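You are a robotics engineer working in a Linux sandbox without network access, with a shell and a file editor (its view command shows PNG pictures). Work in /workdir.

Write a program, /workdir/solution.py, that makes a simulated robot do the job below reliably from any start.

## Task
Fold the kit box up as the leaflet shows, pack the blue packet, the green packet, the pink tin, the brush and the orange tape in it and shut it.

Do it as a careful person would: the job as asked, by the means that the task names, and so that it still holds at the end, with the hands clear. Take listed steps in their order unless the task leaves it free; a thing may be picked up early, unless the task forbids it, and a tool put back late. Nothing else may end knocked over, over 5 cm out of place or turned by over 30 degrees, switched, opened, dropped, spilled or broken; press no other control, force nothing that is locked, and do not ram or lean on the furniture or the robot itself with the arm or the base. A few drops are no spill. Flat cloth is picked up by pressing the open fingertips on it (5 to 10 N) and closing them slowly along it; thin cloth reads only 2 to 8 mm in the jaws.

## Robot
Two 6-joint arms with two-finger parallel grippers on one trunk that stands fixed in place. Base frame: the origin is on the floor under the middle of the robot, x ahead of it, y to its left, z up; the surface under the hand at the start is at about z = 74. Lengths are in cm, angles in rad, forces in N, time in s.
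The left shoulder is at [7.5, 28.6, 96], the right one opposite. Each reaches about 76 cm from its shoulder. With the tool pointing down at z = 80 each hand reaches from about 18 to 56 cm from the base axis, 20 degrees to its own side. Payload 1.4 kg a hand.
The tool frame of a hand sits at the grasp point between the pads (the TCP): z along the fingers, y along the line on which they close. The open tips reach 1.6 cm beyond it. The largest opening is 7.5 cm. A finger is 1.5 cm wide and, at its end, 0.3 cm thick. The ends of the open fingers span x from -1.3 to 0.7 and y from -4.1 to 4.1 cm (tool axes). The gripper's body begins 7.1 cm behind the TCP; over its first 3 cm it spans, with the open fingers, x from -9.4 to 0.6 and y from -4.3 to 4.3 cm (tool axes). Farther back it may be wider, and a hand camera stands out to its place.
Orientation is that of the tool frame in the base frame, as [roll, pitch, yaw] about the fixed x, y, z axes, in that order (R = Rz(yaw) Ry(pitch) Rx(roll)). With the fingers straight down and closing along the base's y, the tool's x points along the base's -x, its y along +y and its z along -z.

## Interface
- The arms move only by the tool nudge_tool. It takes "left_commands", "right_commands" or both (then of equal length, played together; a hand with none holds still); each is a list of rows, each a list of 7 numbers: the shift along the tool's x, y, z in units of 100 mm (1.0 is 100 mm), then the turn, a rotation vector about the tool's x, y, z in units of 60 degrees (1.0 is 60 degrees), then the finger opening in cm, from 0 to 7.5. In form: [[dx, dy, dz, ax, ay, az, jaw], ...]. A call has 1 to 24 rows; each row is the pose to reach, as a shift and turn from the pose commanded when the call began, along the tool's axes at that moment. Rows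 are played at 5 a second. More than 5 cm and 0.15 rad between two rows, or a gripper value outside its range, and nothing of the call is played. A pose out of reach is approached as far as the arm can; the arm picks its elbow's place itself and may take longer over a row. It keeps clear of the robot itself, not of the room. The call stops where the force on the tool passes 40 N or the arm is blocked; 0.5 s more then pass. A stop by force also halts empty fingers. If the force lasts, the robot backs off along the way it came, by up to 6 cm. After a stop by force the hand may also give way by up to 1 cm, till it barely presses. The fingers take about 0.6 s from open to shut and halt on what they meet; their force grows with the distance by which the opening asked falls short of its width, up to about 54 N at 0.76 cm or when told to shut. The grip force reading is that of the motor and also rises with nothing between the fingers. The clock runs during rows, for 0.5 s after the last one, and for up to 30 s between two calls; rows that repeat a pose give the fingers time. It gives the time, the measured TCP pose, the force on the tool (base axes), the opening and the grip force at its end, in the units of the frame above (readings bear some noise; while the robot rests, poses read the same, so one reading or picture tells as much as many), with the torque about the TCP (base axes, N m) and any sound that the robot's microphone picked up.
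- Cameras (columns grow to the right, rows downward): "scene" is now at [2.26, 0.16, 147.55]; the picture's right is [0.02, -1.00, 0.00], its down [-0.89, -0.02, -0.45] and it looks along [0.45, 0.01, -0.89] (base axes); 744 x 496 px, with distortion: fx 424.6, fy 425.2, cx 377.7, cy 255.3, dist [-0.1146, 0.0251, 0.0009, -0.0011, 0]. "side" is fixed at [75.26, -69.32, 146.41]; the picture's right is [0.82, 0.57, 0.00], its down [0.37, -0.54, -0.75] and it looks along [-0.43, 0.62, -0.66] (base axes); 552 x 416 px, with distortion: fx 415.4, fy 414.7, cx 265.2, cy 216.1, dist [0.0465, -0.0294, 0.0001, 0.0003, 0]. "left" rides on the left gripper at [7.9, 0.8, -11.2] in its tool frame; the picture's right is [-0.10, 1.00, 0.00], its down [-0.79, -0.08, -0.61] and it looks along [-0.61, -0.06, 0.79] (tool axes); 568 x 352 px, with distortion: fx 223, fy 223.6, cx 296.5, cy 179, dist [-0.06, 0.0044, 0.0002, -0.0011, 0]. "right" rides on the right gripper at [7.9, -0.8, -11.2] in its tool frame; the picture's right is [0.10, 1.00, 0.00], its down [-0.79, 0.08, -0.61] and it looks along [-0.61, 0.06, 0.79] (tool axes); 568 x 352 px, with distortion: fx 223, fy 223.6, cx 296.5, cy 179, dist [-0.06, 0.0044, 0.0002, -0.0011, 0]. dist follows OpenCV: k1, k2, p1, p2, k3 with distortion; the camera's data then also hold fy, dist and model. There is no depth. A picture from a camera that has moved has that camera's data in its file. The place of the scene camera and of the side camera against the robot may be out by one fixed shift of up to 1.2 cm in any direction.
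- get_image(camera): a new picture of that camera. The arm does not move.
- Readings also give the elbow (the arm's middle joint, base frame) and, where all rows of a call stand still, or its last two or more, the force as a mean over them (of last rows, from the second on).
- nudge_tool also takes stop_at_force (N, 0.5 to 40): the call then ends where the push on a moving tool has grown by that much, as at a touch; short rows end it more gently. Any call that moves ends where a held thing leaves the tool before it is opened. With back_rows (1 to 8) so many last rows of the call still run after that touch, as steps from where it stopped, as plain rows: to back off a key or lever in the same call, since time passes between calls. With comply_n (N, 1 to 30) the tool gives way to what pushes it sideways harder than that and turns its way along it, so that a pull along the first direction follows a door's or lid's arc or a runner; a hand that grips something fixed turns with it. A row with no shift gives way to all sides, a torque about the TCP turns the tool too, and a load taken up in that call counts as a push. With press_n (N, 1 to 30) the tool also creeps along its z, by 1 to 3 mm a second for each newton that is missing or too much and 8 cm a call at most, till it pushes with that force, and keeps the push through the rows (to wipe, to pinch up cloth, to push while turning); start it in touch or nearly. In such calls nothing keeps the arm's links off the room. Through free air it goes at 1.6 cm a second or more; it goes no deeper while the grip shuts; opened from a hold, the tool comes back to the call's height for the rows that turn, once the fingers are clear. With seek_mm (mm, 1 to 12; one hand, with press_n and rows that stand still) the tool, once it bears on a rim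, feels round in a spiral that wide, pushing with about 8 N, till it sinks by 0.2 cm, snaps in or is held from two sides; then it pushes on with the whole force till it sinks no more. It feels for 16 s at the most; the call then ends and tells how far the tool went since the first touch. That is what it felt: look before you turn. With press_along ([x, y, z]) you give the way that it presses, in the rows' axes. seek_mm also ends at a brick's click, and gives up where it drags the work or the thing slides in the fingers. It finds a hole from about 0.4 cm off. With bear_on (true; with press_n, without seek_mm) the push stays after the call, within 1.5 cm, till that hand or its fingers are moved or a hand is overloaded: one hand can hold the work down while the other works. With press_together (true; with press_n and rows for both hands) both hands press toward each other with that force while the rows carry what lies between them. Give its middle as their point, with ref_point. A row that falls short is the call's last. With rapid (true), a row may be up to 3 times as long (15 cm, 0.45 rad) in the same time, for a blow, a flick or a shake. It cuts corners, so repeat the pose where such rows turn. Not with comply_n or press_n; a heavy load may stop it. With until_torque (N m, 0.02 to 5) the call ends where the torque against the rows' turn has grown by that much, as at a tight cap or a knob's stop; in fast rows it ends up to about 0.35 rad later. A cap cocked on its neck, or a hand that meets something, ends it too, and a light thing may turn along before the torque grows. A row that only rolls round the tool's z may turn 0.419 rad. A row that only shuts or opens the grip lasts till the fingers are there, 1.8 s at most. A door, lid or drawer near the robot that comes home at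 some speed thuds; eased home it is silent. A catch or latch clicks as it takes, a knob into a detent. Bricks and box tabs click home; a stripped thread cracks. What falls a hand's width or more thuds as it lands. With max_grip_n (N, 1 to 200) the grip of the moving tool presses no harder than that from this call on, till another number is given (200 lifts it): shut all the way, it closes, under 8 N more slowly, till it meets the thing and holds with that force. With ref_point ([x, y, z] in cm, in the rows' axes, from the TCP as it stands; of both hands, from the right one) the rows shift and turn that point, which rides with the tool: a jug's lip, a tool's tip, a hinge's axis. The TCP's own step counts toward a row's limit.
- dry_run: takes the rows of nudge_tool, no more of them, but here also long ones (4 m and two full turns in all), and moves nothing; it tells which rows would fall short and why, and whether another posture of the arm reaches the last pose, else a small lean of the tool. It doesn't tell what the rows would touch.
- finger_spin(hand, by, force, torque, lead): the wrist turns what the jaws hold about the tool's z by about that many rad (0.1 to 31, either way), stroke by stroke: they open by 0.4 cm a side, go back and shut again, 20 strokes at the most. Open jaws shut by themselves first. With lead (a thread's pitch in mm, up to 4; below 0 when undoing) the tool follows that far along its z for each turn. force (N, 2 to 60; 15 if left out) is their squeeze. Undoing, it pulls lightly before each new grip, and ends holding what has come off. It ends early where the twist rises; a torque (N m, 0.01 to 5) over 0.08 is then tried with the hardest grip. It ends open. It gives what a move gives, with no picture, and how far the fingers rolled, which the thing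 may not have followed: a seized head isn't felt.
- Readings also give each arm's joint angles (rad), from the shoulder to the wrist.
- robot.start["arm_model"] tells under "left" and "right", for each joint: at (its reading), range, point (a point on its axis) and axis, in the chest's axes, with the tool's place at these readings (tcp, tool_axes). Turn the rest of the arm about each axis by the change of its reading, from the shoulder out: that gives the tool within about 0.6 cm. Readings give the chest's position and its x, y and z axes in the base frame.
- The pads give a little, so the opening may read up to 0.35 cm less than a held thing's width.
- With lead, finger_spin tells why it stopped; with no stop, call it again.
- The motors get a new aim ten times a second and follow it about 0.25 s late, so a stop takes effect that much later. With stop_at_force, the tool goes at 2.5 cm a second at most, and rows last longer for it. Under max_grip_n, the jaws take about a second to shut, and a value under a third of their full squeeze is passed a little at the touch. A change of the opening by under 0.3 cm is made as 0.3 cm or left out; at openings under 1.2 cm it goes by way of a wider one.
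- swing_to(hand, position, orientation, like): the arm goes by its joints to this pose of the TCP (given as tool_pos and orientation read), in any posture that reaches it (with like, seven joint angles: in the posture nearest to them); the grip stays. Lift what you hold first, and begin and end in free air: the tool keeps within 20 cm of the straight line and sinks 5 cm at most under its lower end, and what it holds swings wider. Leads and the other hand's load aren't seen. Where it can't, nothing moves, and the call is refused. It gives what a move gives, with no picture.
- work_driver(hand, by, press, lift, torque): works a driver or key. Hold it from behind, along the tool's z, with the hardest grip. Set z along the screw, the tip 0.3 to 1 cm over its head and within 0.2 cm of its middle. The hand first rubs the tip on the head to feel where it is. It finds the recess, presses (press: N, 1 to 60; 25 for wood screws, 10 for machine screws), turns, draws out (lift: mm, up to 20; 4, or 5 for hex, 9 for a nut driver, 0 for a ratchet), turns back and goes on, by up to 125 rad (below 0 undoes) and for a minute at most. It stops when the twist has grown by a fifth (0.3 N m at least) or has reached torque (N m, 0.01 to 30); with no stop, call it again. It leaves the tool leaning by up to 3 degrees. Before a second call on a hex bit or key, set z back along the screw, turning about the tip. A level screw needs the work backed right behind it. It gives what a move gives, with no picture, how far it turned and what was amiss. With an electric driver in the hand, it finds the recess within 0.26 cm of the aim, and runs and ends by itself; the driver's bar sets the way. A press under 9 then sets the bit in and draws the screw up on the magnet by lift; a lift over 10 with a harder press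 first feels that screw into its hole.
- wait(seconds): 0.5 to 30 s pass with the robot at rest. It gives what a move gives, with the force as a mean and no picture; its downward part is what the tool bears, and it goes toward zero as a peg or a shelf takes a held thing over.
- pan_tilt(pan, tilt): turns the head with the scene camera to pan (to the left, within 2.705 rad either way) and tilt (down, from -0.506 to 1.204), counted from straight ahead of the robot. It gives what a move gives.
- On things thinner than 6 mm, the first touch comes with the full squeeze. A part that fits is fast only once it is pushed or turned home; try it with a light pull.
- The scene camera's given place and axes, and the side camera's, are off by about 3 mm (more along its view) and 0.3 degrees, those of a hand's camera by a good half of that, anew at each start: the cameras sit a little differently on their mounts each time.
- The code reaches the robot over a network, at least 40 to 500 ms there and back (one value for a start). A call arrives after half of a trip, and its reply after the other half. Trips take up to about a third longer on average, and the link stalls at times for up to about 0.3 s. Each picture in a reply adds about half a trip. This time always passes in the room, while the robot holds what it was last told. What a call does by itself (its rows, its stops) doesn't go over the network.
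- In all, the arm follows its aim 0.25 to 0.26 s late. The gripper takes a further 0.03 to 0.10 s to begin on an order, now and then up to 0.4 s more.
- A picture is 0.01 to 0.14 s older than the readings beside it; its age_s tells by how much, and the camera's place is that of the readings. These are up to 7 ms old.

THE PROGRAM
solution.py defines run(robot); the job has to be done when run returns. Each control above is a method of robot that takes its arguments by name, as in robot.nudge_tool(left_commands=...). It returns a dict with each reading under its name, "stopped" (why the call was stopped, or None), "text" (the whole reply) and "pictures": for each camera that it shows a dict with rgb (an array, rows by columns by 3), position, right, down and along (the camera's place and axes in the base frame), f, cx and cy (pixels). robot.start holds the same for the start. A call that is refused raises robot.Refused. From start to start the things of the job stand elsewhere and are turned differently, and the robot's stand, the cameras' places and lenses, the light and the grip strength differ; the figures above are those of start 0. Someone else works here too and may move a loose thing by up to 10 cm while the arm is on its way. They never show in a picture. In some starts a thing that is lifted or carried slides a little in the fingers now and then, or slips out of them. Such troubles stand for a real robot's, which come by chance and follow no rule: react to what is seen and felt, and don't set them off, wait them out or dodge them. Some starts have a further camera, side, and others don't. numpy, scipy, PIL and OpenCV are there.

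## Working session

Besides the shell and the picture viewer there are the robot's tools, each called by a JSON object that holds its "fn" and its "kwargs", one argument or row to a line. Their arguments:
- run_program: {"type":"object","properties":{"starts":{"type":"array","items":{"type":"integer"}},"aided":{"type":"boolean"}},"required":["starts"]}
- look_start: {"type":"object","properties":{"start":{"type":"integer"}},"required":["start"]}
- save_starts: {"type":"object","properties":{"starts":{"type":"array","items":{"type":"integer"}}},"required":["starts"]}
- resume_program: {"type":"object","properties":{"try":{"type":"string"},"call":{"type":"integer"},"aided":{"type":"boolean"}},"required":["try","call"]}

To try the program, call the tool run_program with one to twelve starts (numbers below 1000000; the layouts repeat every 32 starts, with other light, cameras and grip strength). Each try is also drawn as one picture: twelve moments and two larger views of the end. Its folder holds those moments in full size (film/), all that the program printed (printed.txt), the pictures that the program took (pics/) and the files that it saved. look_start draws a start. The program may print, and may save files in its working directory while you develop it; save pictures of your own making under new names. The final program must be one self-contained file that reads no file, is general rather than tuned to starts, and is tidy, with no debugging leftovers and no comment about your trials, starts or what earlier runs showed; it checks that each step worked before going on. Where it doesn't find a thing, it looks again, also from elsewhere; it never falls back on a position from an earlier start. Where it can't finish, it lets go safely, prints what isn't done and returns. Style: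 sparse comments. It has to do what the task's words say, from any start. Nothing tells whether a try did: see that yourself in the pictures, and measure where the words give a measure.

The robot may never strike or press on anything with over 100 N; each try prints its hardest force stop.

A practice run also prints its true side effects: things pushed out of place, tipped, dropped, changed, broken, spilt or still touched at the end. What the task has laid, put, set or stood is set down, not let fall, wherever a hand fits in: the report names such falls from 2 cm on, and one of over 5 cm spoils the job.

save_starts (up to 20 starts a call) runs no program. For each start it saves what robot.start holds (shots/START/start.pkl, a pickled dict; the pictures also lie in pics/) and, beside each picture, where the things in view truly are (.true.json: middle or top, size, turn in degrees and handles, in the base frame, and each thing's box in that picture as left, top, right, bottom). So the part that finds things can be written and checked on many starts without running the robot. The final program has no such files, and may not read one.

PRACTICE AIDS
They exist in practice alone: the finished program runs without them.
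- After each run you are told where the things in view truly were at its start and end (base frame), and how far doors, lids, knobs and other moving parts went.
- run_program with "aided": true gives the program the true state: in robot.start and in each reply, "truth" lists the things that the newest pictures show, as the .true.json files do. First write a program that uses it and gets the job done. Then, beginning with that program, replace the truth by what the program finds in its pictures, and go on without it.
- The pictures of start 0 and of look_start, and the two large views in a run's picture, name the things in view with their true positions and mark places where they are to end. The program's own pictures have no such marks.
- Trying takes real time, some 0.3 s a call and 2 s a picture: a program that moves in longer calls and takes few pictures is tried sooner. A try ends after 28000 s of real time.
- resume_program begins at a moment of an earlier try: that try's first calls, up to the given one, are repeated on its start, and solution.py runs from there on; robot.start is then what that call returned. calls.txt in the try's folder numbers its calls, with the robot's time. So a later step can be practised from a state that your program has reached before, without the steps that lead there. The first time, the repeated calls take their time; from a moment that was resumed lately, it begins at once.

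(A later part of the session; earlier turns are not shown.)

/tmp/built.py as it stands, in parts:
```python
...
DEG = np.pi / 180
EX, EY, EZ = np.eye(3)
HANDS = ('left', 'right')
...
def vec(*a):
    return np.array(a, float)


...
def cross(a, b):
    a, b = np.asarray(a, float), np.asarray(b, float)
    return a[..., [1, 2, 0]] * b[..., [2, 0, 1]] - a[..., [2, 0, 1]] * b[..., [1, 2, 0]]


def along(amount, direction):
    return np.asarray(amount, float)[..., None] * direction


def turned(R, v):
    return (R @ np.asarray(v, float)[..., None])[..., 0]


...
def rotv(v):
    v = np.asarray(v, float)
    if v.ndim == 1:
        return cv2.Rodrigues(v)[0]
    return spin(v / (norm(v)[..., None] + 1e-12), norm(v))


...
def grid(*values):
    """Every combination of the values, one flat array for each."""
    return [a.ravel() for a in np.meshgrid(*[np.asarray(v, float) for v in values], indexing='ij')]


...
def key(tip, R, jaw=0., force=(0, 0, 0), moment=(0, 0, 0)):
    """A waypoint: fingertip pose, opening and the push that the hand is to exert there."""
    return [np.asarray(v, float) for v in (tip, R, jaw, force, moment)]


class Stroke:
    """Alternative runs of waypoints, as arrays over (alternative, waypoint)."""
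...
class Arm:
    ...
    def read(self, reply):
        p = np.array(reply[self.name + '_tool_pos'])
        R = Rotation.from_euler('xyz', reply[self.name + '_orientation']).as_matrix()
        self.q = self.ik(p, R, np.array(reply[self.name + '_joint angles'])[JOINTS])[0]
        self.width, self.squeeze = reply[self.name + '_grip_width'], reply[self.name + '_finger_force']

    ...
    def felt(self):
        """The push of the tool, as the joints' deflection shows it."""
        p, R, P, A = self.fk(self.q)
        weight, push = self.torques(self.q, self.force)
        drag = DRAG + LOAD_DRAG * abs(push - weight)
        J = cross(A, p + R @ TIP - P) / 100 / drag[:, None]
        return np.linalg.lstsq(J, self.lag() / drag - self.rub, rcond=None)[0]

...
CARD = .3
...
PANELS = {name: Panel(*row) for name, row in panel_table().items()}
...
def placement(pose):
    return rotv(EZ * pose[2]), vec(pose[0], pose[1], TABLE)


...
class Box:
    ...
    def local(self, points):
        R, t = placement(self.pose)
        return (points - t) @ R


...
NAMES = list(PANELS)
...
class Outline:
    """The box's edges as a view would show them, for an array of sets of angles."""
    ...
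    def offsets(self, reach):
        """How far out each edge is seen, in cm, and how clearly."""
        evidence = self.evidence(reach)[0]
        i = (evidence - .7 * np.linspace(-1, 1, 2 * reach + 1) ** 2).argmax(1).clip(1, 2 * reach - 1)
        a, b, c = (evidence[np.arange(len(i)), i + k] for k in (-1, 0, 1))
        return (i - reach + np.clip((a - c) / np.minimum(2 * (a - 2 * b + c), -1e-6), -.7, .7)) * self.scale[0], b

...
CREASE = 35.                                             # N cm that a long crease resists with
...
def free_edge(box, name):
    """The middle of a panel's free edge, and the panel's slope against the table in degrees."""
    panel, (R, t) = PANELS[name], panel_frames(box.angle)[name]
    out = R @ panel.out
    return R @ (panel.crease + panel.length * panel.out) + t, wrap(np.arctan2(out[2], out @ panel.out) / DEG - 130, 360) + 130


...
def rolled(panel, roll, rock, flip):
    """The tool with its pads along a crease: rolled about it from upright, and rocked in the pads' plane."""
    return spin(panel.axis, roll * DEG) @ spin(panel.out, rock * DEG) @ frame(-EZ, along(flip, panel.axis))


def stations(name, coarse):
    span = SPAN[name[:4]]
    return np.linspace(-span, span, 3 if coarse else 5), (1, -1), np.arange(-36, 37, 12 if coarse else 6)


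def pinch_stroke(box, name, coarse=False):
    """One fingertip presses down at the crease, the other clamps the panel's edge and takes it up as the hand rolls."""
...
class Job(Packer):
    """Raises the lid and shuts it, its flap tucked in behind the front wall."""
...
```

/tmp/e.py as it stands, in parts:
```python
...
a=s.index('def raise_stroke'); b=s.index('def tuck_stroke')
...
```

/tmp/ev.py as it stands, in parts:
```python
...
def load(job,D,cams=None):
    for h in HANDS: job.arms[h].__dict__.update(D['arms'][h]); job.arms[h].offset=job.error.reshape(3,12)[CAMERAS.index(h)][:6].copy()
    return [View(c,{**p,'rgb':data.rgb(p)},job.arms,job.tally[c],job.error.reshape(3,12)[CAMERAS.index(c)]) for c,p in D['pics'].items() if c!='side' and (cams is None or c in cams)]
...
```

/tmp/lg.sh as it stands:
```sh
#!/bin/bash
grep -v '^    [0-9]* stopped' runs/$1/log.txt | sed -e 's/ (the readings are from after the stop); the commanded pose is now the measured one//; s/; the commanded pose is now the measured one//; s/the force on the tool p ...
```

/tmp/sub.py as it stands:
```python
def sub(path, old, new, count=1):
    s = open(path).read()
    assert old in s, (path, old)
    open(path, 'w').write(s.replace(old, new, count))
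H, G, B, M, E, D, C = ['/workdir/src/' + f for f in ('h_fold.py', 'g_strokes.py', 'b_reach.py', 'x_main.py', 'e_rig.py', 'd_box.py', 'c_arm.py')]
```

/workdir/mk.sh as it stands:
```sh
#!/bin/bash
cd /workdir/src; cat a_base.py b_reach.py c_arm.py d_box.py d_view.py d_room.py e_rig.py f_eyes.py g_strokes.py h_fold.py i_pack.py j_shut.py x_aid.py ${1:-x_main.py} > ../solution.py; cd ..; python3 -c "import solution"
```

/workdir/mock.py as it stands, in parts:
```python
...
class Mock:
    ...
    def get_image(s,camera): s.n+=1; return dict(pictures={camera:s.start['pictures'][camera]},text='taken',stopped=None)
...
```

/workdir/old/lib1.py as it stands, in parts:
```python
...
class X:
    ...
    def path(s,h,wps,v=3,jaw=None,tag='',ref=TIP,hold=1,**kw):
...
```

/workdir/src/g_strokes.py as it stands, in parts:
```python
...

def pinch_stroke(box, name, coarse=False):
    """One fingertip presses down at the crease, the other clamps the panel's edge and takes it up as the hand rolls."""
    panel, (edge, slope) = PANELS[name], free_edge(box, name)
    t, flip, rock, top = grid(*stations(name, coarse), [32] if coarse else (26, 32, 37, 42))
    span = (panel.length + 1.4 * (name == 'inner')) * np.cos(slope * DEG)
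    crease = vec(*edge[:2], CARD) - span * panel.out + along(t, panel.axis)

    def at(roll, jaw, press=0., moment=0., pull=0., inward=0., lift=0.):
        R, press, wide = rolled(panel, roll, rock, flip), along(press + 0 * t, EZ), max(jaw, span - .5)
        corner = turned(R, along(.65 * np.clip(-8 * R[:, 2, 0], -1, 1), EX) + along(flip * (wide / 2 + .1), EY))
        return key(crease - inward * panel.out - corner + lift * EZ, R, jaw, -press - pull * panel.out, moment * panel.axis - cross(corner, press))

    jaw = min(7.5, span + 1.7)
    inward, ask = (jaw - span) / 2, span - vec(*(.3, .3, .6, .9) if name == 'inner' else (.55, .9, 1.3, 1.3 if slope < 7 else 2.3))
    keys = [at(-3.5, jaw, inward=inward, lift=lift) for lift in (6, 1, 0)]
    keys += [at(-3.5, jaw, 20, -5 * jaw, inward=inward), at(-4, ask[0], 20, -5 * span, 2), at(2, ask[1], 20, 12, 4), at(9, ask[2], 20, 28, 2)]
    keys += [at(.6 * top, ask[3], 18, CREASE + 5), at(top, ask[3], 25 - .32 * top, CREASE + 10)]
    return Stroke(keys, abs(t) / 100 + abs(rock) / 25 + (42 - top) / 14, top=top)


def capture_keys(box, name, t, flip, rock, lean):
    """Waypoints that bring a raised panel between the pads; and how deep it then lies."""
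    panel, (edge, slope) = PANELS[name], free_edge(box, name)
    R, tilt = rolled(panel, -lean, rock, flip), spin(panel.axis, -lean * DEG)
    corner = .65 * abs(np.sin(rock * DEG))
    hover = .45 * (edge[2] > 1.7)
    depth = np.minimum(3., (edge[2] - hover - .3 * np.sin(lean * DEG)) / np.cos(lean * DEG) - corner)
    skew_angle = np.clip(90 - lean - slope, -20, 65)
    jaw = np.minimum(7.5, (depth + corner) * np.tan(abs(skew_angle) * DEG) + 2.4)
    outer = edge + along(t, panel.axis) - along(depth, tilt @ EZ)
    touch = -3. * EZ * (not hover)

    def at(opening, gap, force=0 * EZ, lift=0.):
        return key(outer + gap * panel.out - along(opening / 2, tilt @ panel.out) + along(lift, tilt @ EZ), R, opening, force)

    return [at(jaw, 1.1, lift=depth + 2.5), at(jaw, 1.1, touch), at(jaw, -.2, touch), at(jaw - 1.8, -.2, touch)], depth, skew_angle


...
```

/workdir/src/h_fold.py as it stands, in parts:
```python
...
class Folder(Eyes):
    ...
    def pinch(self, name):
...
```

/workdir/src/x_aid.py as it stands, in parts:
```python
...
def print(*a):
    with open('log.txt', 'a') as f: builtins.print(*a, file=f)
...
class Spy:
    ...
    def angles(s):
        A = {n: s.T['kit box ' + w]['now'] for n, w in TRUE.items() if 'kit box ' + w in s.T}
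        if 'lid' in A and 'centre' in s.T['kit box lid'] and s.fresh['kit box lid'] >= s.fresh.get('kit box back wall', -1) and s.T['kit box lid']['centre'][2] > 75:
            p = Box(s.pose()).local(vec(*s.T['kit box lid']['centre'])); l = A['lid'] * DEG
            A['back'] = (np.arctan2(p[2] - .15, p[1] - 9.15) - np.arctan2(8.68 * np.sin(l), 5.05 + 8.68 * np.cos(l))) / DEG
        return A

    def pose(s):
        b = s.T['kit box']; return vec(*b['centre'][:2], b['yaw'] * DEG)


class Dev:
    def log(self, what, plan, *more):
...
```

```bash
cd /workdir; cat >> src/x_aid.py <<'EOF'


def at_look(Job, robot, run, n, pressed=(), tucked=False):
    spy = Spy(robot); C = pickle.load(open('/workdir/ck/%s_cal.pkl' % run, 'rb')); D = pickle.load(open('/workdir/runs/%s/look%04d.pkl' % (run, n), 'rb'))
    spy.start = C['start']; job = Job(spy); job.__dict__.update(C['state']); job.room.__dict__.update(C['room']); job.room.__dict__.update(D['room']); job.room.items = dict(D['items'])
    job.box = Box(D['fit'][0]); job.box.angle = dict(D['fit'][1]); job.doubt = {k: min(v, 4.) for k, v in D['doubt'].items()}; job.pressed, job.tucked = set(pressed), tucked
    for h in HANDS: job.arms[h].__dict__.update(D['arms'][h])
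    spy.T = {**D['T'], **spy.T}; spy.fresh = dict.fromkeys(spy.T, 0); spy.n = n
    return job
EOF
ls runs/074_start14/look* | sed -n 18,30p | tr '\n' ' '
cat > /tmp/p1.py <<'EOF'

class Trial(Dev, Job):
    verbose = False

    def move(self, arm, keys, step=2., **options):
        if not self.verbose: return super().move(arm, keys, step, **options)
        try: super().move(arm, keys, step, **options)
        finally:
            tip, R = arm.pose(); R0 = placement(self.box.pose)[0]; Rl = R0.T @ R
            y = Rl[:, 1] * np.sign(Rl[0, 1]); p = self.box.local(tip)
            self.robot.get_image(camera=arm.name)
            print(self.robot.n, 'side %.0f' % self.robot.angles()['side+'], 'foot', (p - y * arm.width / 2).round(2).tolist(), 'edge', (p + y * arm.width / 2).round(2).tolist(), 'roll %.1f' % (np.arcsin(y[2]) / DEG), 'w %.2f sq %.0f' % (arm.width, arm.squeeze), 'F', R0.T @ arm.felt(), self.robot.pose().round(2).tolist())


def run(robot):
    job = at_look(Trial, robot, '074_start14', 146)
    job.verbose = True
    try:
        job.pinch('side+')
    except Exception:
        import traceback; print(traceback.format_exc()[-300:])
EOF
./mk.sh /tmp/p1.py
```

```text
runs/074_start14/look0074.pkl runs/074_start14/look0086.pkl runs/074_start14/look0089.pkl runs/074_start14/look0099.pkl runs/074_start14/look0102.pkl runs/074_start14/look0111.pkl runs/074_start14/look0114.pkl runs/074_start14/look0123.pkl runs/074_start14/look0126.pkl runs/074_start14/look0134.pkl runs/074_start14/look0138.pkl runs/074_start14/look0146.pkl runs/074_start14/look0150.pkl 
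```

{"fn": "resume_program", "kwargs": {
  "try": "074_start14",
  "call": 146,
  "aided": true
}}

```text
start 14: the program ran to its end; ended at 323 s after 20 calls; force stops 1, the hardest at 40 N; side effects: none; picture: runs/077_start14/film.png
truly, at the start (base frame, cm): kit box middle [48.4, -6.0, 74.1], turned 6.0 degrees; blue packet middle [55.9, -34.0, 74.9], turned -132.0 degrees; kit box inside top [48.3, -5.8, 74.3], turned 6.0 degrees; green packet middle [46.2, -47.1, 74.9], turned -34.0 degrees; pink tin middle [68.1, -36.1, 74.8], turned 173.0 degrees; brush middle [43.4, 50.3, 74.9], turned -57.0 degrees; orange tape middle [42.3, 34.6, 74.9], turned 94.0 degrees; kit box left lid wing middle [34.4, 16.0, 74.1], turned to 0.0 degrees (shut 90.0, open 0.0); kit box left back ear middle [34.5, 4.3, 74.1], turned to 0.0 degrees (shut 90.0, open 0.0); kit box left side middle [35.7, -7.3, 74.1], turned to 0.0 degrees (shut 90.0, open 0.0); kit box lid middle [46.1, 16.8, 74.1], turned to 0.0 degrees (shut 90.0, open 0.0); kit box back wall middle [47.2, 5.6, 74.1], turned to -0.0 degrees (shut 90.0, open 0.0); kit box lid flap middle [45.0, 27.5, 74.1], turned to 0.0 degrees (shut 90.0, open 0.0); kit box left front ear middle [36.9, -19.0, 74.1], turned to -0.0 degrees (shut 90.0, open 0.0); kit box right lid wing middle [57.7, 18.3, 74.1], turned to 0.0 degrees (shut 90.0, open 0.0); kit box inner wall middle [50.1, -23.4, 74.1], turned to -0.0 degrees (shut 90.0, open 0.0)
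truly, at the end (base frame, cm): kit box middle [45.1, -5.8, 74.1], turned 28.0 degrees; blue packet middle [55.9, -34.0, 74.9], turned -132.0 degrees; kit box inside top [45.0, -5.7, 74.3], turned 28.0 degrees; green packet middle [46.2, -47.1, 74.9], turned -34.0 degrees; pink tin middle [68.1, -36.1, 74.8], turned 173.0 degrees; brush middle [43.4, 50.3, 74.9], turned -57.0 degrees; orange tape middle [42.3, 34.6, 74.9], turned 94.0 degrees; kit box right back ear middle [50.7, 10.5, 74.2], turned to 1.0 degrees (shut 90.0, open 0.0); kit box right side middle [56.3, 0.2, 74.2], turned to 0.1 degrees (shut 90.0, open 0.0); kit box back wall middle [39.5, 4.5, 74.2], turned to 0.2 degrees (shut 90.0, open 0.0); kit box right lid wing middle [44.3, 20.2, 74.2], turned to 0.3 degrees (shut 90.0, open 0.0); kit box right front ear middle [61.8, -10.1, 74.2], turned to 0.8 degrees (shut 90.0, open 0.0); kit box lid middle [34.2, 14.4, 74.2], turned to -0.2 degrees (shut 90.0, open 0.0); kit box front wall middle [50.6, -16.1, 74.2], turned to 0.3 degrees (shut 90.0, open 0.0); kit box left back ear middle [29.5, -0.9, 76.4], turned to 0.2 degrees (shut 90.0, open 0.0); kit box left side middle [35.0, -11.2, 76.4], turned to 60.9 degrees (shut 90.0, open 0.0)
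truly, parts that move: kit box left lid wing turns from 90 (shut) to 0 (open) degrees: 0 at the start, 0 to 0.1 on the way, 0.1 at the end; kit box left back ear turns from 90 (shut) to 0 (open) degrees: 0 at the start, 0 to 0.2 on the way, 0.2 at the end; kit box left side turns from 90 (shut) to 0 (open) degrees: 0 at the start, 0 to 119.1 on the way, 60.9 at the end; kit box lid turns from 90 (shut) to 0 (open) degrees: 0 at the start, -0.3 to 0.1 on the way, -0.2 at the end; kit box back wall turns from 90 (shut) to 0 (open) degrees: -0 at the start, -0.9 to 0.6 on the way, 0.2 at the end; kit box lid flap turns from 90 (shut) to 0 (open) degrees: 0 at the start, 0 to 0 on the way, 0 at the end; kit box left front ear turns from 90 (shut) to 0 (open) degrees: -0 at the start, -0 to 0.1 on the way, 0 at the end; kit box right lid wing turns from 90 (shut) to 0 (open) degrees: 0 at the start, 0 to 0.3 on the way, 0.3 at the end
```

```bash
cd /workdir; /tmp/lg.sh 077_start14 | head -24; ls runs/077_start14/pics | grep png | tr '\n' ' '
```

```text
152 side 0 foot [9.18, 6.29, 1.18] edge [15.89, 6.23, 0.72] roll -3.9 w 6.72 sq 0 F [0.4 0 -0.7] [45.5, -5.7, 0.49]
154 side 0 foot [9.28, 6.44, -0.22] edge [15.96, 6.34, -0.5] roll -2.3 w 6.68 sq 0 F [1.9 -0.9 -18.6] [45.5, -5.7, 0.49]
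156 side 1 foot [10.18, 6.26, -0.22] edge [14.85, 6.2, -0.47] roll -3.0 w 4.68 sq 10 F [-1.2 -0.7 -17.4] [45.5, -5.7, 0.49]
158 side 0 foot [10.33, 6.32, 0.24] edge [13.08, 6.31, 2.66] roll 41.3 w 3.67 sq 0 F [-1.1 1.4 -6.3] [45.2, -5.8, 0.49]
160 side 0 foot [10.42, 6.53, 0.36] edge [13.18, 6.51, 2.85] roll 41.9 w 3.72 sq 0 F [-0.9 0.5 -2.1] [45.2, -5.8, 0.49]
162 side 0 foot [10.19, 6.51, 0.41] edge [14.59, 6.44, 4.35] roll 41.9 w 5.90 sq 0 F [1.4 -0.7 -1.2] [45.1, -5.8, 0.49]
164 side 0 foot [8.88, 6.81, 6.85] edge [16.36, 6.85, 6.33] roll -4.0 w 7.50 sq 0 F [-0.1 -0.1 1.6] [45.1, -5.8, 0.49]
166 320s pinch l m0.8 side+ [42.] [4.7 10.3 3.7 0.1] | [44 -5 29.] [-0.7 0.5 0.7] s- 62/61
180_right.png 184_scene.png 185_left.png 187_left.png 189_left.png 191_left.png 193_left.png 195_left.png 198_left.png 200_left.png 201_scene.png 202_left.png 
```

```bash
cd /workdir; python3 - <<'EOF'
import cv2,numpy as np
ims=[cv2.imread('runs/077_start14/pics/%s_left.png'%n) for n in (187,189,191,193)]
ims=[cv2.resize(i[110:290,170:430],None,fx=2.8,fy=2.8,interpolation=cv2.INTER_CUBIC) for i in ims]
cv2.imwrite('v/a.png',np.vstack([np.hstack(ims[:2]),np.hstack(ims[2:])]))
EOF
```

```text
(no output)
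```

View /workdir/v/a.png

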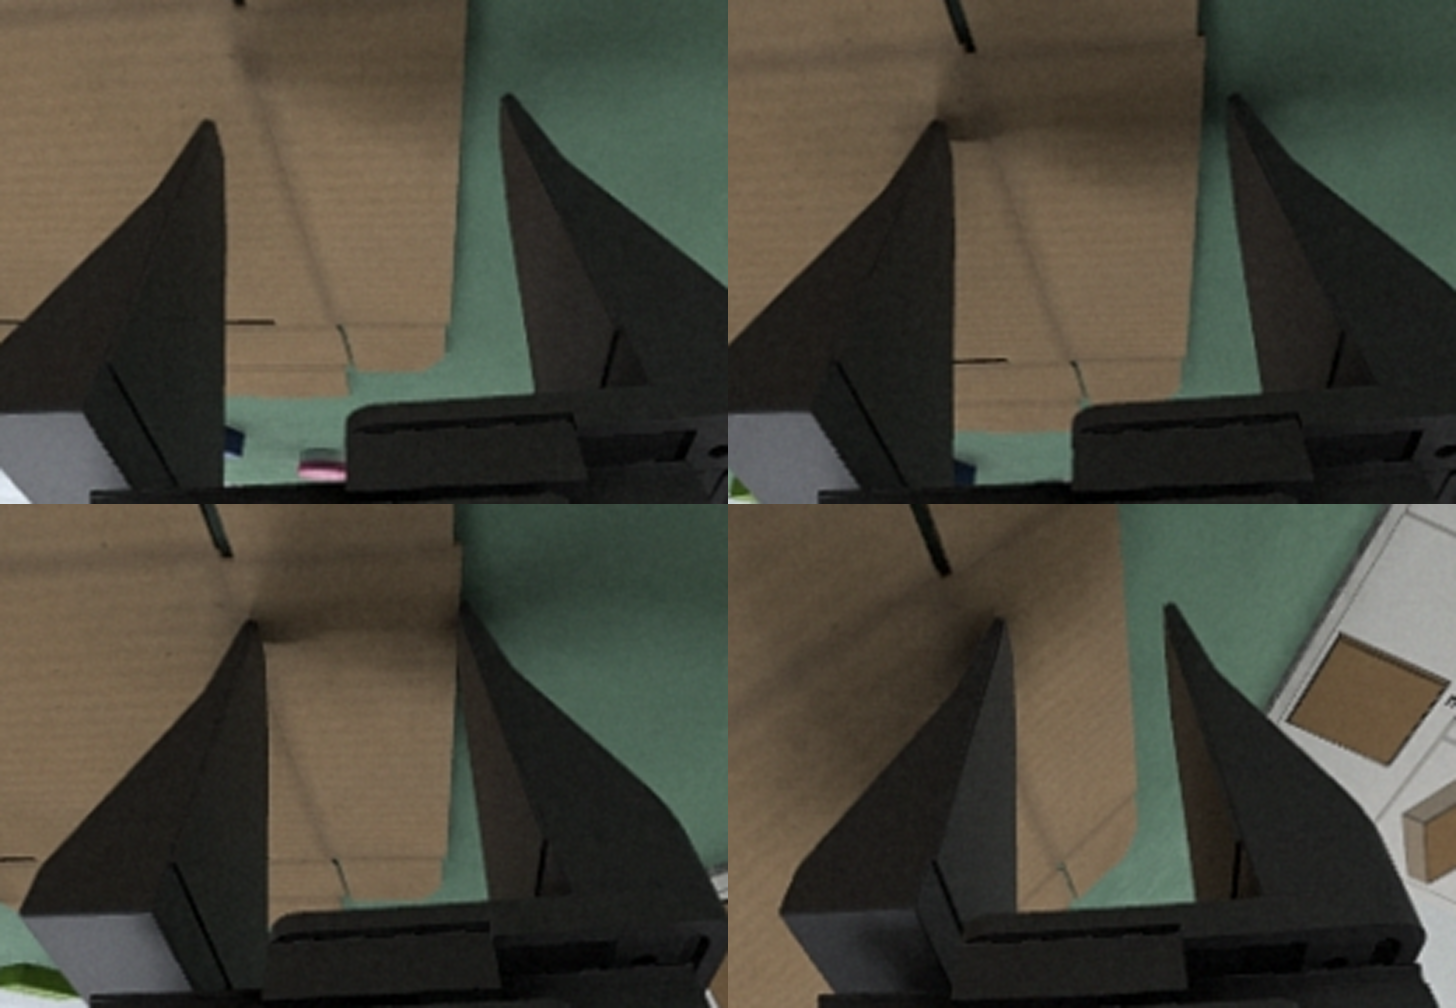

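```bash
cd /workdir; cat > /tmp/ps.py <<'EOF'
import glob,re,numpy as np,os
rows=[]
for d in sorted(glob.glob('runs/0[67]*_start*')):
    if not os.path.exists(d+'/forces.txt') or not os.path.exists(d+'/log.txt'): continue
    F={int(l.split()[0]):l for l in open(d+'/forces.txt')}
    for l in open(d+'/log.txt'):
        m=re.match(r'(\d+) \d+s pinch (\w) m\S+ (\S+) \[(\d+)\.\] \[(.*?)\] \| \[(.*?)\](.*)',l)
        if not m or m[3]=='inner': continue
        n=int(m[1]); f=F.get(n-6)
        if not f: continue
        g=[np.array(x.split(),float) for x in re.findall(r'\[(.*?)\]',f)]
        v=np.array(m[5].split(),float); yaw=float(m[6].split()[2])*np.pi/180
        if len(v)<4: continue
        ax=np.array([-np.sin(yaw),np.cos(yaw),0]) if m[3]!='flap' else np.array([np.cos(yaw),np.sin(yaw),0])
        rows.append((m[3],d[5:],m[2],m[4],np.degrees(np.arcsin(abs(g[5]@ax).clip(0,1))),g[4][2],g[2][2],v,g[3][5]))
for r in sorted(rows,key=lambda r:(r[0],r[7][1])): 
    if r[1]>='070': print(r[0],r[1][:3],r[1][9:],r[2],r[3],'rock %.0f z %.1f F %.0f'%r[4:7],*r[7],'q6',r[8],'OK' if r[7][3]>3 else '')
EOF
python3 /tmp/ps.py | awk '{printf "%s%s", $0, (NR%2? "   ||  ":"\n")}' | head -70
```

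```text
flap 074 0 l 42 rock 0 z 74.1 F -20 4.4 12.8 3.4 18.1 q6 -0.1 OK   ||  side+ 072 4 l 42 rock 5 z 74.8 F -23 4.5 3.3 2.5 0.1 q6 -0.6 
side+ 074 14 l 37 rock 27 z 73.6 F -18 4.8 4.7 3.7 0.0 q6 -0.5    ||  side+ 074 14 l 42 rock 13 z 73.6 F -18 4.8 4.8 3.6 0.1 q6 -0.5 
side+ 072 10 l 42 rock 1 z 73.9 F -19 4.6 5.2 3.7 0.0 q6 1.8    ||  side+ 070 10 l 42 rock 7 z 74.0 F -20 4.6 6.6 4.0 15.2 q6 -1.2 OK
side+ 074 14 l 42 rock 13 z 73.6 F -18 4.6 7.4 3.6 0.1 q6 -0.6    ||  side+ 070 10 l 42 rock 1 z 73.9 F -19 4.6 7.6 3.7 0.1 q6 1.8 
side+ 074 14 l 42 rock 23 z 73.8 F -18 4.6 7.8 3.7 0.0 q6 -0.6    ||  side+ 070 12 r 42 rock 0 z 73.7 F -19 4.7 7.9 3.7 0.1 q6 1.9 
side+ 074 4 l 42 rock 13 z 74.7 F -24 4.6 8.0 3.7 0.0 q6 -0.6    ||  side+ 070 30 l 42 rock 18 z 74.0 F -17 4.5 8.1 2.6 10.1 q6 -0.6 OK
side+ 074 14 l 42 rock 13 z 73.6 F -17 4.6 8.2 3.7 0.0 q6 -0.5    ||  side+ 074 29 l 42 rock 18 z 73.8 F -18 4.6 8.2 4.0 15.3 q6 -0.5 OK
side+ 074 14 l 42 rock 26 z 73.8 F -18 4.7 8.8 3.7 0.1 q6 -0.5    ||  side+ 072 30 l 37 rock 6 z 73.9 F -18 4.7 8.9 3.4 23.0 q6 -0.9 OK
side+ 074 14 l 42 rock 17 z 73.7 F -18 4.7 9.7 3.7 0.2 q6 -0.5    ||  side+ 074 4 l 42 rock 18 z 74.7 F -20 5.1 9.7 3.7 0.1 q6 -0.6 
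side+ 072 4 l 42 rock 5 z 74.7 F -22 4.9 10.0 2.6 0.0 q6 -0.7    ||  side+ 070 12 r 42 rock 6 z 73.7 F -19 4.7 10.2 3.6 0.1 q6 -1.1 
side+ 074 4 l 42 rock 24 z 74.6 F -21 4.9 10.4 3.7 0.0 q6 -0.6    ||  side+ 072 4 l 42 rock 10 z 74.7 F -22 4.7 11.1 3.7 0.2 q6 -0.7 
side+ 074 14 l 42 rock 18 z 73.6 F -17 4.7 11.1 3.6 0.1 q6 -0.6    ||  side+ 074 29 l 42 rock 18 z 73.8 F -19 4.8 11.1 3.7 0.0 q6 -0.5 
side+ 072 2 r 42 rock 10 z 74.3 F -20 4.7 11.2 4.0 13.1 q6 -0.7 OK   ||  side+ 074 13 r 42 rock 6 z 73.6 F -18 4.7 11.4 4.0 15.2 q6 -0.9 OK
side+ 072 10 r 42 rock 1 z 73.3 F -18 4.7 11.7 3.7 0.1 q6 -0.9    ||  side+ 074 29 l 42 rock 26 z 73.8 F -18 4.8 11.9 3.7 0.1 q6 -0.6 
side+ 072 30 l 37 rock 6 z 73.9 F -19 4.7 12.2 4.1 17.1 q6 -0.9 OK   ||  side+ 072 12 r 42 rock 1 z 73.6 F -18 4.7 12.3 3.7 0.2 q6 1.8 
side+ 070 10 r 42 rock 1 z 73.3 F -18 4.7 12.6 3.8 0.0 q6 -0.9    ||  side+ 072 16 l 42 rock 13 z 74.6 F -20 5.2 12.8 4.0 14.9 q6 -0.6 OK
side+ 072 10 l 42 rock 7 z 73.9 F -20 4.7 13.9 4.0 11.5 q6 -1.2 OK   ||  side+ 070 21 l 42 rock 2 z 73.9 F -19 4.5 14.0 2.8 19.7 q6 -0.9 OK
side+ 072 21 l 42 rock 2 z 73.9 F -20 4.8 14.0 4.1 14.3 q6 -0.9 OK   ||  side+ 074 4 l 42 rock 18 z 74.8 F -22 4.8 14.4 3.6 0.0 q6 -0.6 
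side+ 070 16 l 42 rock 24 z 74.5 F -20 5.0 14.9 4.0 14.1 q6 -0.6 OK   ||  side+ 070 12 l 42 rock 18 z 74.6 F -22 4.7 15.1 3.2 19.8 q6 -1.0 OK
side+ 074 1 r 42 rock 0 z 74.4 F -20 4.9 15.2 3.6 0.0 q6 1.8    ||  side+ 074 1 r 42 rock 6 z 74.5 F -21 4.8 15.2 3.3 27.9 q6 1.6 OK
side+ 070 30 l 42 rock 18 z 74.1 F -18 4.7 15.6 4.1 16.1 q6 -0.7 OK   ||  side+ 070 21 l 42 rock 2 z 73.9 F -19 4.8 15.8 4.1 13.4 q6 -0.9 OK
side+ 072 12 r 42 rock 6 z 73.8 F -18 4.7 16.0 3.1 17.7 q6 -1.2 OK   ||  side+ 074 0 r 42 rock 1 z 74.1 F -19 4.7 16.1 3.7 24.9 q6 -1.4 OK
side+ 074 15 r 42 rock 11 z 74.6 F -20 4.8 16.6 4.1 15.3 q6 -0.8 OK   ||  side+ 072 12 r 42 rock 6 z 73.8 F -19 4.9 17.4 3.8 0.1 q6 -1.2 
side+ 074 15 r 42 rock 18 z 74.6 F -20 4.5 19.1 2.8 13.9 q6 -0.9 OK   ||  side+ 072 9 l 42 rock 5 z 74.2 F -20 4.9 19.7 4.0 16.8 q6 -0.7 OK
side- 070 4 r 32 rock 6 z 74.0 F -19 5.0 3.4 4.2 20.2 q6 -1.0 OK   ||  side- 072 30 l 42 rock 1 z 73.6 F -20 4.5 4.2 3.7 0.1 q6 -1.0 
side- 070 16 r 26 rock 2 z 74.1 F -20 5.1 8.1 4.1 24.2 q6 -1.4 OK   ||  side- 070 30 l 42 rock 6 z 73.7 F -18 4.7 9.2 4.0 18.4 q6 -1.0 OK
side- 074 1 r 37 rock 0 z 74.3 F -22 4.9 9.5 4.2 19.7 q6 -1.3 OK   ||  side- 072 12 r 42 rock 12 z 74.2 F -20 4.9 9.6 3.1 14.6 q6 -0.7 OK
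side- 072 10 l 42 rock 6 z 74.1 F -20 4.8 10.5 4.0 16.3 q6 -0.5 OK   ||  side- 072 12 r 42 rock 12 z 74.2 F -20 4.9 10.8 3.6 0.1 q6 -0.7 
side- 072 21 l 42 rock 0 z 74.2 F -22 4.7 11.0 3.0 11.9 q6 -0.6 OK   ||  side- 070 10 l 42 rock 6 z 74.1 F -20 4.5 11.3 2.8 11.1 q6 -0.4 OK
side- 070 10 l 42 rock 6 z 74.1 F -20 4.8 13.2 4.2 15.3 q6 -0.4 OK   ||  side- 074 1 r 37 rock 2 z 74.3 F -22 4.8 13.8 3.8 0.0 q6 1.5 
side- 072 16 r 26 rock 0 z 74.1 F -21 4.8 14.5 4.2 20.2 q6 -1.4 OK   ||  side- 072 12 r 42 rock 6 z 74.1 F -20 4.8 15.2 3.7 0.0 q6 -0.9 
side- 072 10 l 42 rock 6 z 74.1 F -20 4.7 15.5 2.8 12.6 q6 -0.5 OK   ||  side- 072 30 l 42 rock 23 z 73.9 F -18 4.8 15.9 4.0 15.7 q6 -0.8 OK
side- 072 2 r 42 rock 13 z 74.4 F -22 4.8 16.5 4.0 13.3 q6 -0.6 OK   ||  side- 072 9 l 42 rock 0 z 74.3 F -21 5.0 17.1 4.1 19.5 q6 -0.1 OK
side- 072 2 r 42 rock 13 z 74.4 F -21 4.7 17.9 2.9 15.6 q6 -0.6 OK   ||  side- 074 4 r 32 rock 0 z 73.9 F -19 5.5 18.3 3.5 20.9 q6 1.9 OK
side- 074 29 r 26 rock 0 z 74.3 F -21 4.9 18.4 4.5 26.6 q6 1.7 OK   ||  side- 070 16 r 26 rock 2 z 74.1 F -20 5.4 18.7 4.3 21.3 q6 -1.4 OK
side- 070 21 l 42 rock 0 z 74.1 F -22 5.0 18.8 4.1 16.3 q6 -0.7 OK   ||  side- 072 4 r 32 rock 0 z 73.9 F -18 5.2 19.0 3.2 25.2 q6 1.9 OK
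side- 072 21 l 42 rock 0 z 74.2 F -22 5.0 19.7 4.2 17.1 q6 -0.7 OK   ||  side- 070 12 r 42 rock 0 z 74.0 F -19 5.1 20.7 4.1 15.1 q6 -0.8 OK
side- 070 12 r 42 rock 6 z 74.0 F -19 5.6 21.3 2.8 13.4 q6 -0.8 OK   ||  side- 074 29 r 26 rock 1 z 74.3 F -21 4.8 21.3 4.4 25.3 q6 1.7 OK
side- 074 13 r 42 rock 7 z 73.9 F -18 4.8 21.8 4.1 15.2 q6 -0.2 OK   ||  side- 074 6 r 37 rock 0 z 74.2 F -22 6.1 22.3 3.7 0.0 q6 -1.3 
side- 072 16 l 26 rock 26 z 74.6 F -21 4.8 22.5 4.3 26.2 q6 -0.4 OK   ||  side- 072 4 r 32 rock 0 z 73.9 F -19 5.6 22.6 4.2 21.2 q6 1.9 OK
side- 074 14 l 26 rock 12 z 74.0 F -20 4.6 23.4 3.1 23.3 q6 -0.7 OK   ||  side- 074 6 r 37 rock 5 z 74.3 F -22 5.2 23.5 3.2 14.7 q6 -1.1 OK
side- 074 6 r 37 rock 5 z 74.3 F -21 5.6 24.7 4.2 18.1 q6 -1.1 OK   ||  side- 074 6 r 37 rock 1 z 74.2 F -21 6.3 25.9 3.7 0.1 q6 1.6 
side- 074 15 r 42 rock 0 z 74.6 F -22 5.1 26.5 4.2 19.4 q6 -0.3 OK   ||  side- 074 13 r 42 rock 7 z 73.9 F -19 4.6 27.5 2.8 10.2 q6 -0.2 OK
wing+ 074 1 l 42 rock 24 z 74.2 F -18 3.9 6.6 3.0 0.0 q6 -0.8    ||  wing+ 074 1 l 37 rock 7 z 74.1 F -19 3.9 6.8 3.0 0.0 q6 -0.9 
wing+ 074 1 l 42 rock 11 z 74.2 F -19 4.0 7.0 3.0 0.0 q6 -0.9    ||  wing+ 074 1 l 42 rock 11 z 74.1 F -18 4.3 7.4 3.0 0.1 q6 -0.9 
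wing+ 074 1 l 37 rock 8 z 74.1 F -19 4.0 8.8 2.9 0.2 q6 -0.8    ||  wing+ 074 1 l 37 rock 7 z 74.1 F -19 4.2 11.7 3.0 0.1 q6 -0.9 
wing+ 074 1 l 42 rock 24 z 74.1 F -17 4.1 12.1 3.0 0.1 q6 -1.1    ||  wing+ 074 1 l 42 rock 1 z 73.9 F -18 4.2 12.9 3.0 0.1 q6 1.9 
wing+ 074 0 l 42 rock 1 z 74.1 F -20 4.1 15.3 3.0 0.1 q6 -1.0    ||  wing+ 074 1 l 42 rock 1 z 74.0 F -19 4.2 18.7 3.0 0.0 q6 -1.0 
wing+ 074 1 l 42 rock 2 z 74.0 F -18 4.2 18.7 3.0 0.1 q6 -1.0    ||  wing+ 074 0 l 42 rock 1 z 74.1 F -20 4.0 19.6 3.0 26.6 q6 -0.9 OK
wing- 074 0 l 42 rock 12 z 74.3 F -22 4.0 19.6 2.4 18.9 q6 1.8 OK   ||  
```

```bash
cd /workdir; cat > /tmp/e.py <<'EOF'
import sys; sys.path.append('/tmp')
from sub import *
s=open(G).read()
a=s.index('def pinch_stroke'); b=s.index('def capture_keys')
new='''def pinch_stroke(box, name, coarse=False):
    """One fingertip presses down and slides toward the crease, so the other clamps the edge and takes it up as the hand rolls."""
    panel, (edge, slope) = PANELS[name], free_edge(box, name)
    t, flip, rock, top = grid(*stations(name, coarse), [32] if coarse else (26, 32, 37, 42))
    span = (panel.length + .7 * (name == 'inner')) * np.cos(slope * DEG)
    crease = vec(*edge[:2], CARD) - span * panel.out + along(t, panel.axis)

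    def at(roll, jaw, behind, press=0., moment=0., pull=0., lift=0.):
        R, press, wide = rolled(panel, roll, rock, flip), along(press + 0 * t, EZ), max(jaw, span - .5)
        corner = turned(R, along(.65 * np.clip(-8 * R[:, 2, 0], -1, 1), EX) + along(flip * (wide / 2 + .1), EY))
        return key(crease - behind * panel.out - corner + lift * EZ, R, jaw, -press - pull * panel.out, moment * panel.axis - cross(corner, press))

    jaw, last = min(7.5, span + 2.3), span - (.2 if name == 'inner' else 1.1 if slope < 7 else 2.3)
    keys = [at(-3, jaw, jaw - span - .7, lift=lift) for lift in (6, 1, 0)] + [at(-3, jaw, jaw - span - .7, 20, -4 * jaw)]
    for roll, share, *load in ((-3.5, 0, 20, -4 * span, 2), (2, .17, 20, 10, 4), (8, .37, 20, 25, 3), (15, .6, 19, CREASE + 5, 1),
                               (10 + .4 * top, .85, 17, CREASE + 5), (top, 1, 25 - .32 * top, CREASE + 10)):
        ask = (jaw - 1.45) * (1 - share) + last * share
        keys.append(at(roll, ask, max(0., ask - span + .45), *load))
    return Stroke(keys, abs(t) / 100 + abs(rock) / 25 + (42 - top) / 14, top=top)


'''
open(G,'w').write(s[:a]+new+s[b:])
EOF
python3 /tmp/e.py; ./mk.sh /tmp/p1.py
```

```text
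(no output)
```

{"fn": "resume_program", "kwargs": {
  "try": "074_start14",
  "call": 146,
  "aided": true
}}

```text
start 14: the program ran to its end; ended at 323 s after 20 calls; force stops 0; side effects: none; picture: runs/078_start14/film.png
truly, at the start (base frame, cm): kit box middle [48.4, -6.0, 74.1], turned 6.0 degrees; blue packet middle [55.9, -34.0, 74.9], turned -132.0 degrees; kit box inside top [48.3, -5.8, 74.3], turned 6.0 degrees; green packet middle [46.2, -47.1, 74.9], turned -34.0 degrees; pink tin middle [68.1, -36.1, 74.8], turned 173.0 degrees; brush middle [43.4, 50.3, 74.9], turned -57.0 degrees; orange tape middle [42.3, 34.6, 74.9], turned 94.0 degrees; kit box left lid wing middle [34.4, 16.0, 74.1], turned to 0.0 degrees (shut 90.0, open 0.0); kit box left back ear middle [34.5, 4.3, 74.1], turned to 0.0 degrees (shut 90.0, open 0.0); kit box left side middle [35.7, -7.3, 74.1], turned to 0.0 degrees (shut 90.0, open 0.0); kit box lid middle [46.1, 16.8, 74.1], turned to 0.0 degrees (shut 90.0, open 0.0); kit box back wall middle [47.2, 5.6, 74.1], turned to -0.0 degrees (shut 90.0, open 0.0); kit box lid flap middle [45.0, 27.5, 74.1], turned to 0.0 degrees (shut 90.0, open 0.0); kit box left front ear middle [36.9, -19.0, 74.1], turned to -0.0 degrees (shut 90.0, open 0.0); kit box right lid wing middle [57.7, 18.3, 74.1], turned to 0.0 degrees (shut 90.0, open 0.0); kit box inner wall middle [50.1, -23.4, 74.1], turned to -0.0 degrees (shut 90.0, open 0.0)
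truly, at the end (base frame, cm): kit box middle [45.4, -5.7, 74.1], turned 28.0 degrees; blue packet middle [55.9, -34.0, 74.9], turned -132.0 degrees; kit box inside top [45.4, -5.5, 74.3], turned 28.0 degrees; green packet middle [46.2, -47.1, 74.9], turned -34.0 degrees; pink tin middle [68.1, -36.1, 74.8], turned 173.0 degrees; brush middle [43.4, 50.3, 74.9], turned -57.0 degrees; orange tape middle [42.3, 34.6, 74.9], turned 94.0 degrees; kit box right back ear middle [51.1, 10.6, 74.2], turned to 0.7 degrees (shut 90.0, open 0.0); kit box right side middle [56.6, 0.4, 74.2], turned to 0.2 degrees (shut 90.0, open 0.0); kit box back wall middle [39.9, 4.7, 74.2], turned to 0.0 degrees (shut 90.0, open 0.0); kit box right lid wing middle [44.7, 20.4, 74.2], turned to 0.3 degrees (shut 90.0, open 0.0); kit box right front ear middle [62.2, -10.0, 74.2], turned to 0.9 degrees (shut 90.0, open 0.0); kit box lid middle [34.6, 14.5, 74.2], turned to -0.0 degrees (shut 90.0, open 0.0); kit box front wall middle [51.0, -16.0, 74.2], turned to 0.3 degrees (shut 90.0, open 0.0); kit box left back ear middle [29.9, -0.8, 76.4], turned to 0.2 degrees (shut 90.0, open 0.0); kit box left side middle [35.4, -11.1, 76.4], turned to 60.9 degrees (shut 90.0, open 0.0)
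truly, parts that move: kit box left lid wing turns from 90 (shut) to 0 (open) degrees: 0 at the start, 0 to 0.1 on the way, 0.1 at the end; kit box left back ear turns from 90 (shut) to 0 (open) degrees: 0 at the start, 0 to 0.2 on the way, 0.2 at the end; kit box left side turns from 90 (shut) to 0 (open) degrees: 0 at the start, 0 to 61.3 on the way, 60.9 at the end; kit box lid turns from 90 (shut) to 0 (open) degrees: 0 at the start, -0.2 to 0.1 on the way, -0 at the end; kit box back wall turns from 90 (shut) to 0 (open) degrees: -0 at the start, -0.2 to 0.2 on the way, 0 at the end; kit box lid flap turns from 90 (shut) to 0 (open) degrees: 0 at the start, 0 to 0 on the way, 0 at the end; kit box left front ear turns from 90 (shut) to 0 (open) degrees: -0 at the start, -0 to -0 on the way, 0 at the end; kit box right lid wing turns from 90 (shut) to 0 (open) degrees: 0 at the start, 0 to 0.3 on the way, 0.3 at the end
```

```bash
cd /workdir; /tmp/lg.sh 078_start14 | head -24
```

```text
152 side 0 foot [8.39, 6.34, 1.07] edge [15.75, 6.25, 0.65] roll -3.3 w 7.37 sq 0 F [0 0.9 1.8] [45.5, -5.7, 0.49]
154 side 0 foot [8.57, 6.38, -0.22] edge [15.91, 6.29, -0.47] roll -2.0 w 7.35 sq 0 F [2 -1 -18.2] [45.5, -5.7, 0.49]
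156 side 1 foot [9.09, 6.17, -0.25] edge [15.01, 6.09, -0.47] roll -2.1 w 5.92 sq 3 F [-0.7 -0.5 -16.7] [45.5, -5.7, 0.49]
158 side 0 foot [9.59, 6.37, 0.21] edge [12.47, 6.3, 2.73] roll 41.2 w 3.82 sq 0 F [2.3 -0.2 -9.2] [45.3, -5.7, 0.49]
160 side 0 foot [9.73, 6.58, 0.33] edge [12.6, 6.5, 2.9] roll 41.9 w 3.86 sq 0 F [2.5 -1.2 -5.1] [45.3, -5.7, 0.49]
162 side 0 foot [10.48, 6.66, 0.52] edge [15.01, 6.62, 4.56] roll 41.7 w 6.07 sq 0 F [-0.4 -0.1 0.7] [45.5, -5.6, 0.49]
164 side 0 foot [8.68, 6.72, 7.22] edge [16.17, 6.75, 6.78] roll -3.3 w 7.50 sq 0 F [-0.2 -0.4 -0.2] [45.4, -5.7, 0.49]
166 320s pinch l m1.2 side+ [42.] [5.9 2.6 3.8 0.1] | [45 -5 29.] [-0.6 0.5 0.7] s- 62/61
```

```bash
cd /workdir; cat > /tmp/p1.py <<'EOF'

def sighted(job, arm):
    view = job.view(arm.name); R0, C0 = view.R.copy(), view.C.copy(); x = np.zeros(6)
    angles = job.box.angles(); T = job.robot.angles()
    for i, n in enumerate(NAMES): angles[0, i] = T.get(n, angles[0, i])
    for reach in (14, 10, 7, 5, 4, 3, 3):
        view.R, view.C = rotv(x[3:]) @ R0, C0 + x[:3]
        o = Outline(view, job.box.pose, angles); off, cl = o.offsets(reach); p, n = o.point[0], o.normal[0]
        J = -np.c_[n, cross(p - view.C, n)]; s = np.hypot(o.scale[0], .04); step = np.zeros(6); K = np.diag(vec(1, 1, 1, .04, .04, .04) ** -2.)
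        for w in (reach, reach / 2):
            W = np.clip(cl, 0, 1.5) * (cl > .15) / (1 + ((off - J @ step) / s / w) ** 2) ** 2 / s ** 2 * .4
            step = np.linalg.solve(K + J.T @ (J * W[:, None]), J.T @ (W * off) - K @ x)
        x += step
    tip, R = arm.pose(); Q = rotv(x[3:])
    return Q @ (tip - C0) + C0 + x[:3], Q @ R


class Trial(Dev, Job):
    verbose = False

    def move(self, arm, keys, step=2., **options):
        if not self.verbose: return super().move(arm, keys, step, **options)
        for part in [keys] if len(keys) < 4 else [keys[:1], keys[1:2], keys[2:3], keys[3:]]:
          try: super().move(arm, part, step, **options)
          finally:
            R0 = placement(self.box.pose)[0]; out = []
            for tip, R in (arm.pose(), sighted(self, arm)):
                Rl = R0.T @ R; y = Rl[:, 1] * np.sign(Rl[0, 1]); p = self.box.local(tip + R @ (.65 * np.sign(-R[2, 0]) * EX))
                out += ['foot', (p - y * arm.width / 2)[::2].round(2).tolist(), 'edge', (p + y * arm.width / 2)[::2].round(2).tolist(), 'roll %.1f' % (np.arcsin(y[2]) / DEG)]
            print(self.robot.n, 'side %.0f' % self.robot.angles()['side+'], *out, 'w %.2f/%.2f sq %.0f' % (arm.width, arm.jaw, arm.squeeze), 'F', R0.T @ arm.felt())


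def run(robot):
    job = at_look(Trial, robot, '074_start14', 146)
    job.verbose = True
    try:
        job.pinch('side+')
    except Exception:
        import traceback; print(traceback.format_exc()[-300:])
EOF
./mk.sh /tmp/p1.py
```

```text
(no output)
```

{"fn": "resume_program", "kwargs": {
  "try": "074_start14",
  "call": 146,
  "aided": true
}}

```text
start 14: the program ran to its end; ended at 329 s after 26 calls; force stops 0; side effects: none; picture: runs/079_start14/film.png
truly, at the start (base frame, cm): kit box middle [48.4, -6.0, 74.1], turned 6.0 degrees; blue packet middle [55.9, -34.0, 74.9], turned -132.0 degrees; kit box inside top [48.3, -5.8, 74.3], turned 6.0 degrees; green packet middle [46.2, -47.1, 74.9], turned -34.0 degrees; pink tin middle [68.1, -36.1, 74.8], turned 173.0 degrees; brush middle [43.4, 50.3, 74.9], turned -57.0 degrees; orange tape middle [42.3, 34.6, 74.9], turned 94.0 degrees; kit box left lid wing middle [34.4, 16.0, 74.1], turned to 0.0 degrees (shut 90.0, open 0.0); kit box left back ear middle [34.5, 4.3, 74.1], turned to 0.0 degrees (shut 90.0, open 0.0); kit box left side middle [35.7, -7.3, 74.1], turned to 0.0 degrees (shut 90.0, open 0.0); kit box lid middle [46.1, 16.8, 74.1], turned to 0.0 degrees (shut 90.0, open 0.0); kit box back wall middle [47.2, 5.6, 74.1], turned to -0.0 degrees (shut 90.0, open 0.0); kit box lid flap middle [45.0, 27.5, 74.1], turned to 0.0 degrees (shut 90.0, open 0.0); kit box left front ear middle [36.9, -19.0, 74.1], turned to -0.0 degrees (shut 90.0, open 0.0); kit box right lid wing middle [57.7, 18.3, 74.1], turned to 0.0 degrees (shut 90.0, open 0.0); kit box inner wall middle [50.1, -23.4, 74.1], turned to -0.0 degrees (shut 90.0, open 0.0)
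truly, at the end (base frame, cm): kit box middle [45.4, -5.7, 74.1], turned 28.0 degrees; blue packet middle [55.9, -34.0, 74.9], turned -132.0 degrees; kit box inside top [45.3, -5.6, 74.3], turned 28.0 degrees; green packet middle [46.2, -47.1, 74.9], turned -34.0 degrees; pink tin middle [68.1, -36.1, 74.8], turned 173.0 degrees; brush middle [43.4, 50.3, 74.9], turned -57.0 degrees; orange tape middle [42.3, 34.6, 74.9], turned 94.0 degrees; kit box right back ear middle [51.0, 10.6, 74.2], turned to 0.7 degrees (shut 90.0, open 0.0); kit box right side middle [56.6, 0.3, 74.2], turned to 0.1 degrees (shut 90.0, open 0.0); kit box back wall middle [39.8, 4.6, 74.2], turned to 0.0 degrees (shut 90.0, open 0.0); kit box right lid wing middle [44.7, 20.3, 74.2], turned to 0.3 degrees (shut 90.0, open 0.0); kit box right front ear middle [62.2, -10.0, 74.2], turned to 0.9 degrees (shut 90.0, open 0.0); kit box lid middle [34.5, 14.5, 74.2], turned to -0.0 degrees (shut 90.0, open 0.0); kit box front wall middle [51.0, -16.0, 74.2], turned to 0.2 degrees (shut 90.0, open 0.0); kit box left back ear middle [29.8, -0.9, 76.4], turned to 0.2 degrees (shut 90.0, open 0.0); kit box left side middle [35.4, -11.1, 76.4], turned to 61.0 degrees (shut 90.0, open 0.0)
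truly, parts that move: kit box left lid wing turns from 90 (shut) to 0 (open) degrees: 0 at the start, 0 to 0.1 on the way, 0.1 at the end; kit box left back ear turns from 90 (shut) to 0 (open) degrees: 0 at the start, 0 to 0.2 on the way, 0.2 at the end; kit box left side turns from 90 (shut) to 0 (open) degrees: 0 at the start, 0 to 61.3 on the way, 61 at the end; kit box lid turns from 90 (shut) to 0 (open) degrees: 0 at the start, -0.2 to 0.1 on the way, -0 at the end; kit box back wall turns from 90 (shut) to 0 (open) degrees: -0 at the start, -0.2 to 0.2 on the way, 0 at the end; kit box lid flap turns from 90 (shut) to 0 (open) degrees: 0 at the start, 0 to 0 on the way, 0 at the end; kit box left front ear turns from 90 (shut) to 0 (open) degrees: -0 at the start, -0 to -0 on the way, 0 at the end; kit box right lid wing turns from 90 (shut) to 0 (open) degrees: 0 at the start, 0 to 0.3 on the way, 0.3 at the end
```

```bash
cd /workdir; /tmp/lg.sh 079_start14 220 | head -24
```

```text
152 side 0 foot [8.35, 0.9] edge [15.7, 0.48] roll -3.2 foot [8.4, 0.96] edge [15.75, 0.5] roll -3.6 w 7.37/7.35 sq 0 F [0.1 0.8 1.7]
154 side 0 foot [8.5, -0.41] edge [15.84, -0.67] roll -2.0 foot [8.33, -0.17] edge [15.67, -0.46] roll -2.3 w 7.35/7.35 sq 0 F [2.1 -1 -18.4]
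156 side 0 foot [8.98, -0.42] edge [14.98, -0.65] roll -2.2 foot [9.13, -0.17] edge [15.14, -0.42] roll -2.4 w 6.01/5.90 sq 5 F [-0.6 -0.7 -17.2]
158 side 6 foot [9.09, -0.42] edge [14.79, -0.23] roll 1.9 foot [9.32, -0.04] edge [15.02, 0.18] roll 2.2 w 5.71/5.57 sq 10 F [-1.4 -0.2 -17.2]
160 side 11 foot [9.38, -0.34] edge [14.58, 0.37] roll 7.9 foot [9.78, 0.0] edge [14.98, 0.76] roll 8.3 w 5.25/5.18 sq 4 F [-0.2 -0.4 -17.3]
162 side 0 foot [9.77, -0.25] edge [14.33, 0.98] roll 15.0 foot [10.14, 0.03] edge [14.69, 1.28] roll 15.4 w 4.72/4.73 sq 0 F [1.8 -0.5 -16.8]
164 side 0 foot [9.84, 0.08] edge [12.73, 2.64] roll 41.4 foot [10.05, 0.36] edge [12.96, 2.9] roll 41.0 w 3.86/3.95 sq 0 F [2 -0.2 -9.2]
166 side 0 foot [9.95, 0.18] edge [12.85, 2.77] roll 41.8 foot [9.98, 0.43] edge [12.9, 3.0] roll 41.3 w 3.89/3.95 sq 0 F [1.9 -0.9 -4.5]
168 side 0 foot [10.68, 0.51] edge [15.21, 4.58] roll 41.9 foot [10.84, 0.7] edge [15.41, 4.73] roll 41.4 w 6.09/6.09 sq 0 F [-0.6 0.1 0.7]
170 side 0 foot [8.67, 7.05] edge [16.16, 6.65] roll -3.1 foot [8.75, 7.15] edge [16.23, 6.7] roll -3.5 w 7.50/7.50 sq 0 F [-0.2 -0.3 0.1]
172 326s pinch l m1.2 side+ [42.] [6 5.4 3.9 0.2] | [45 -5 29.] [-0.7 0.5 0.8] s- 62/61
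```

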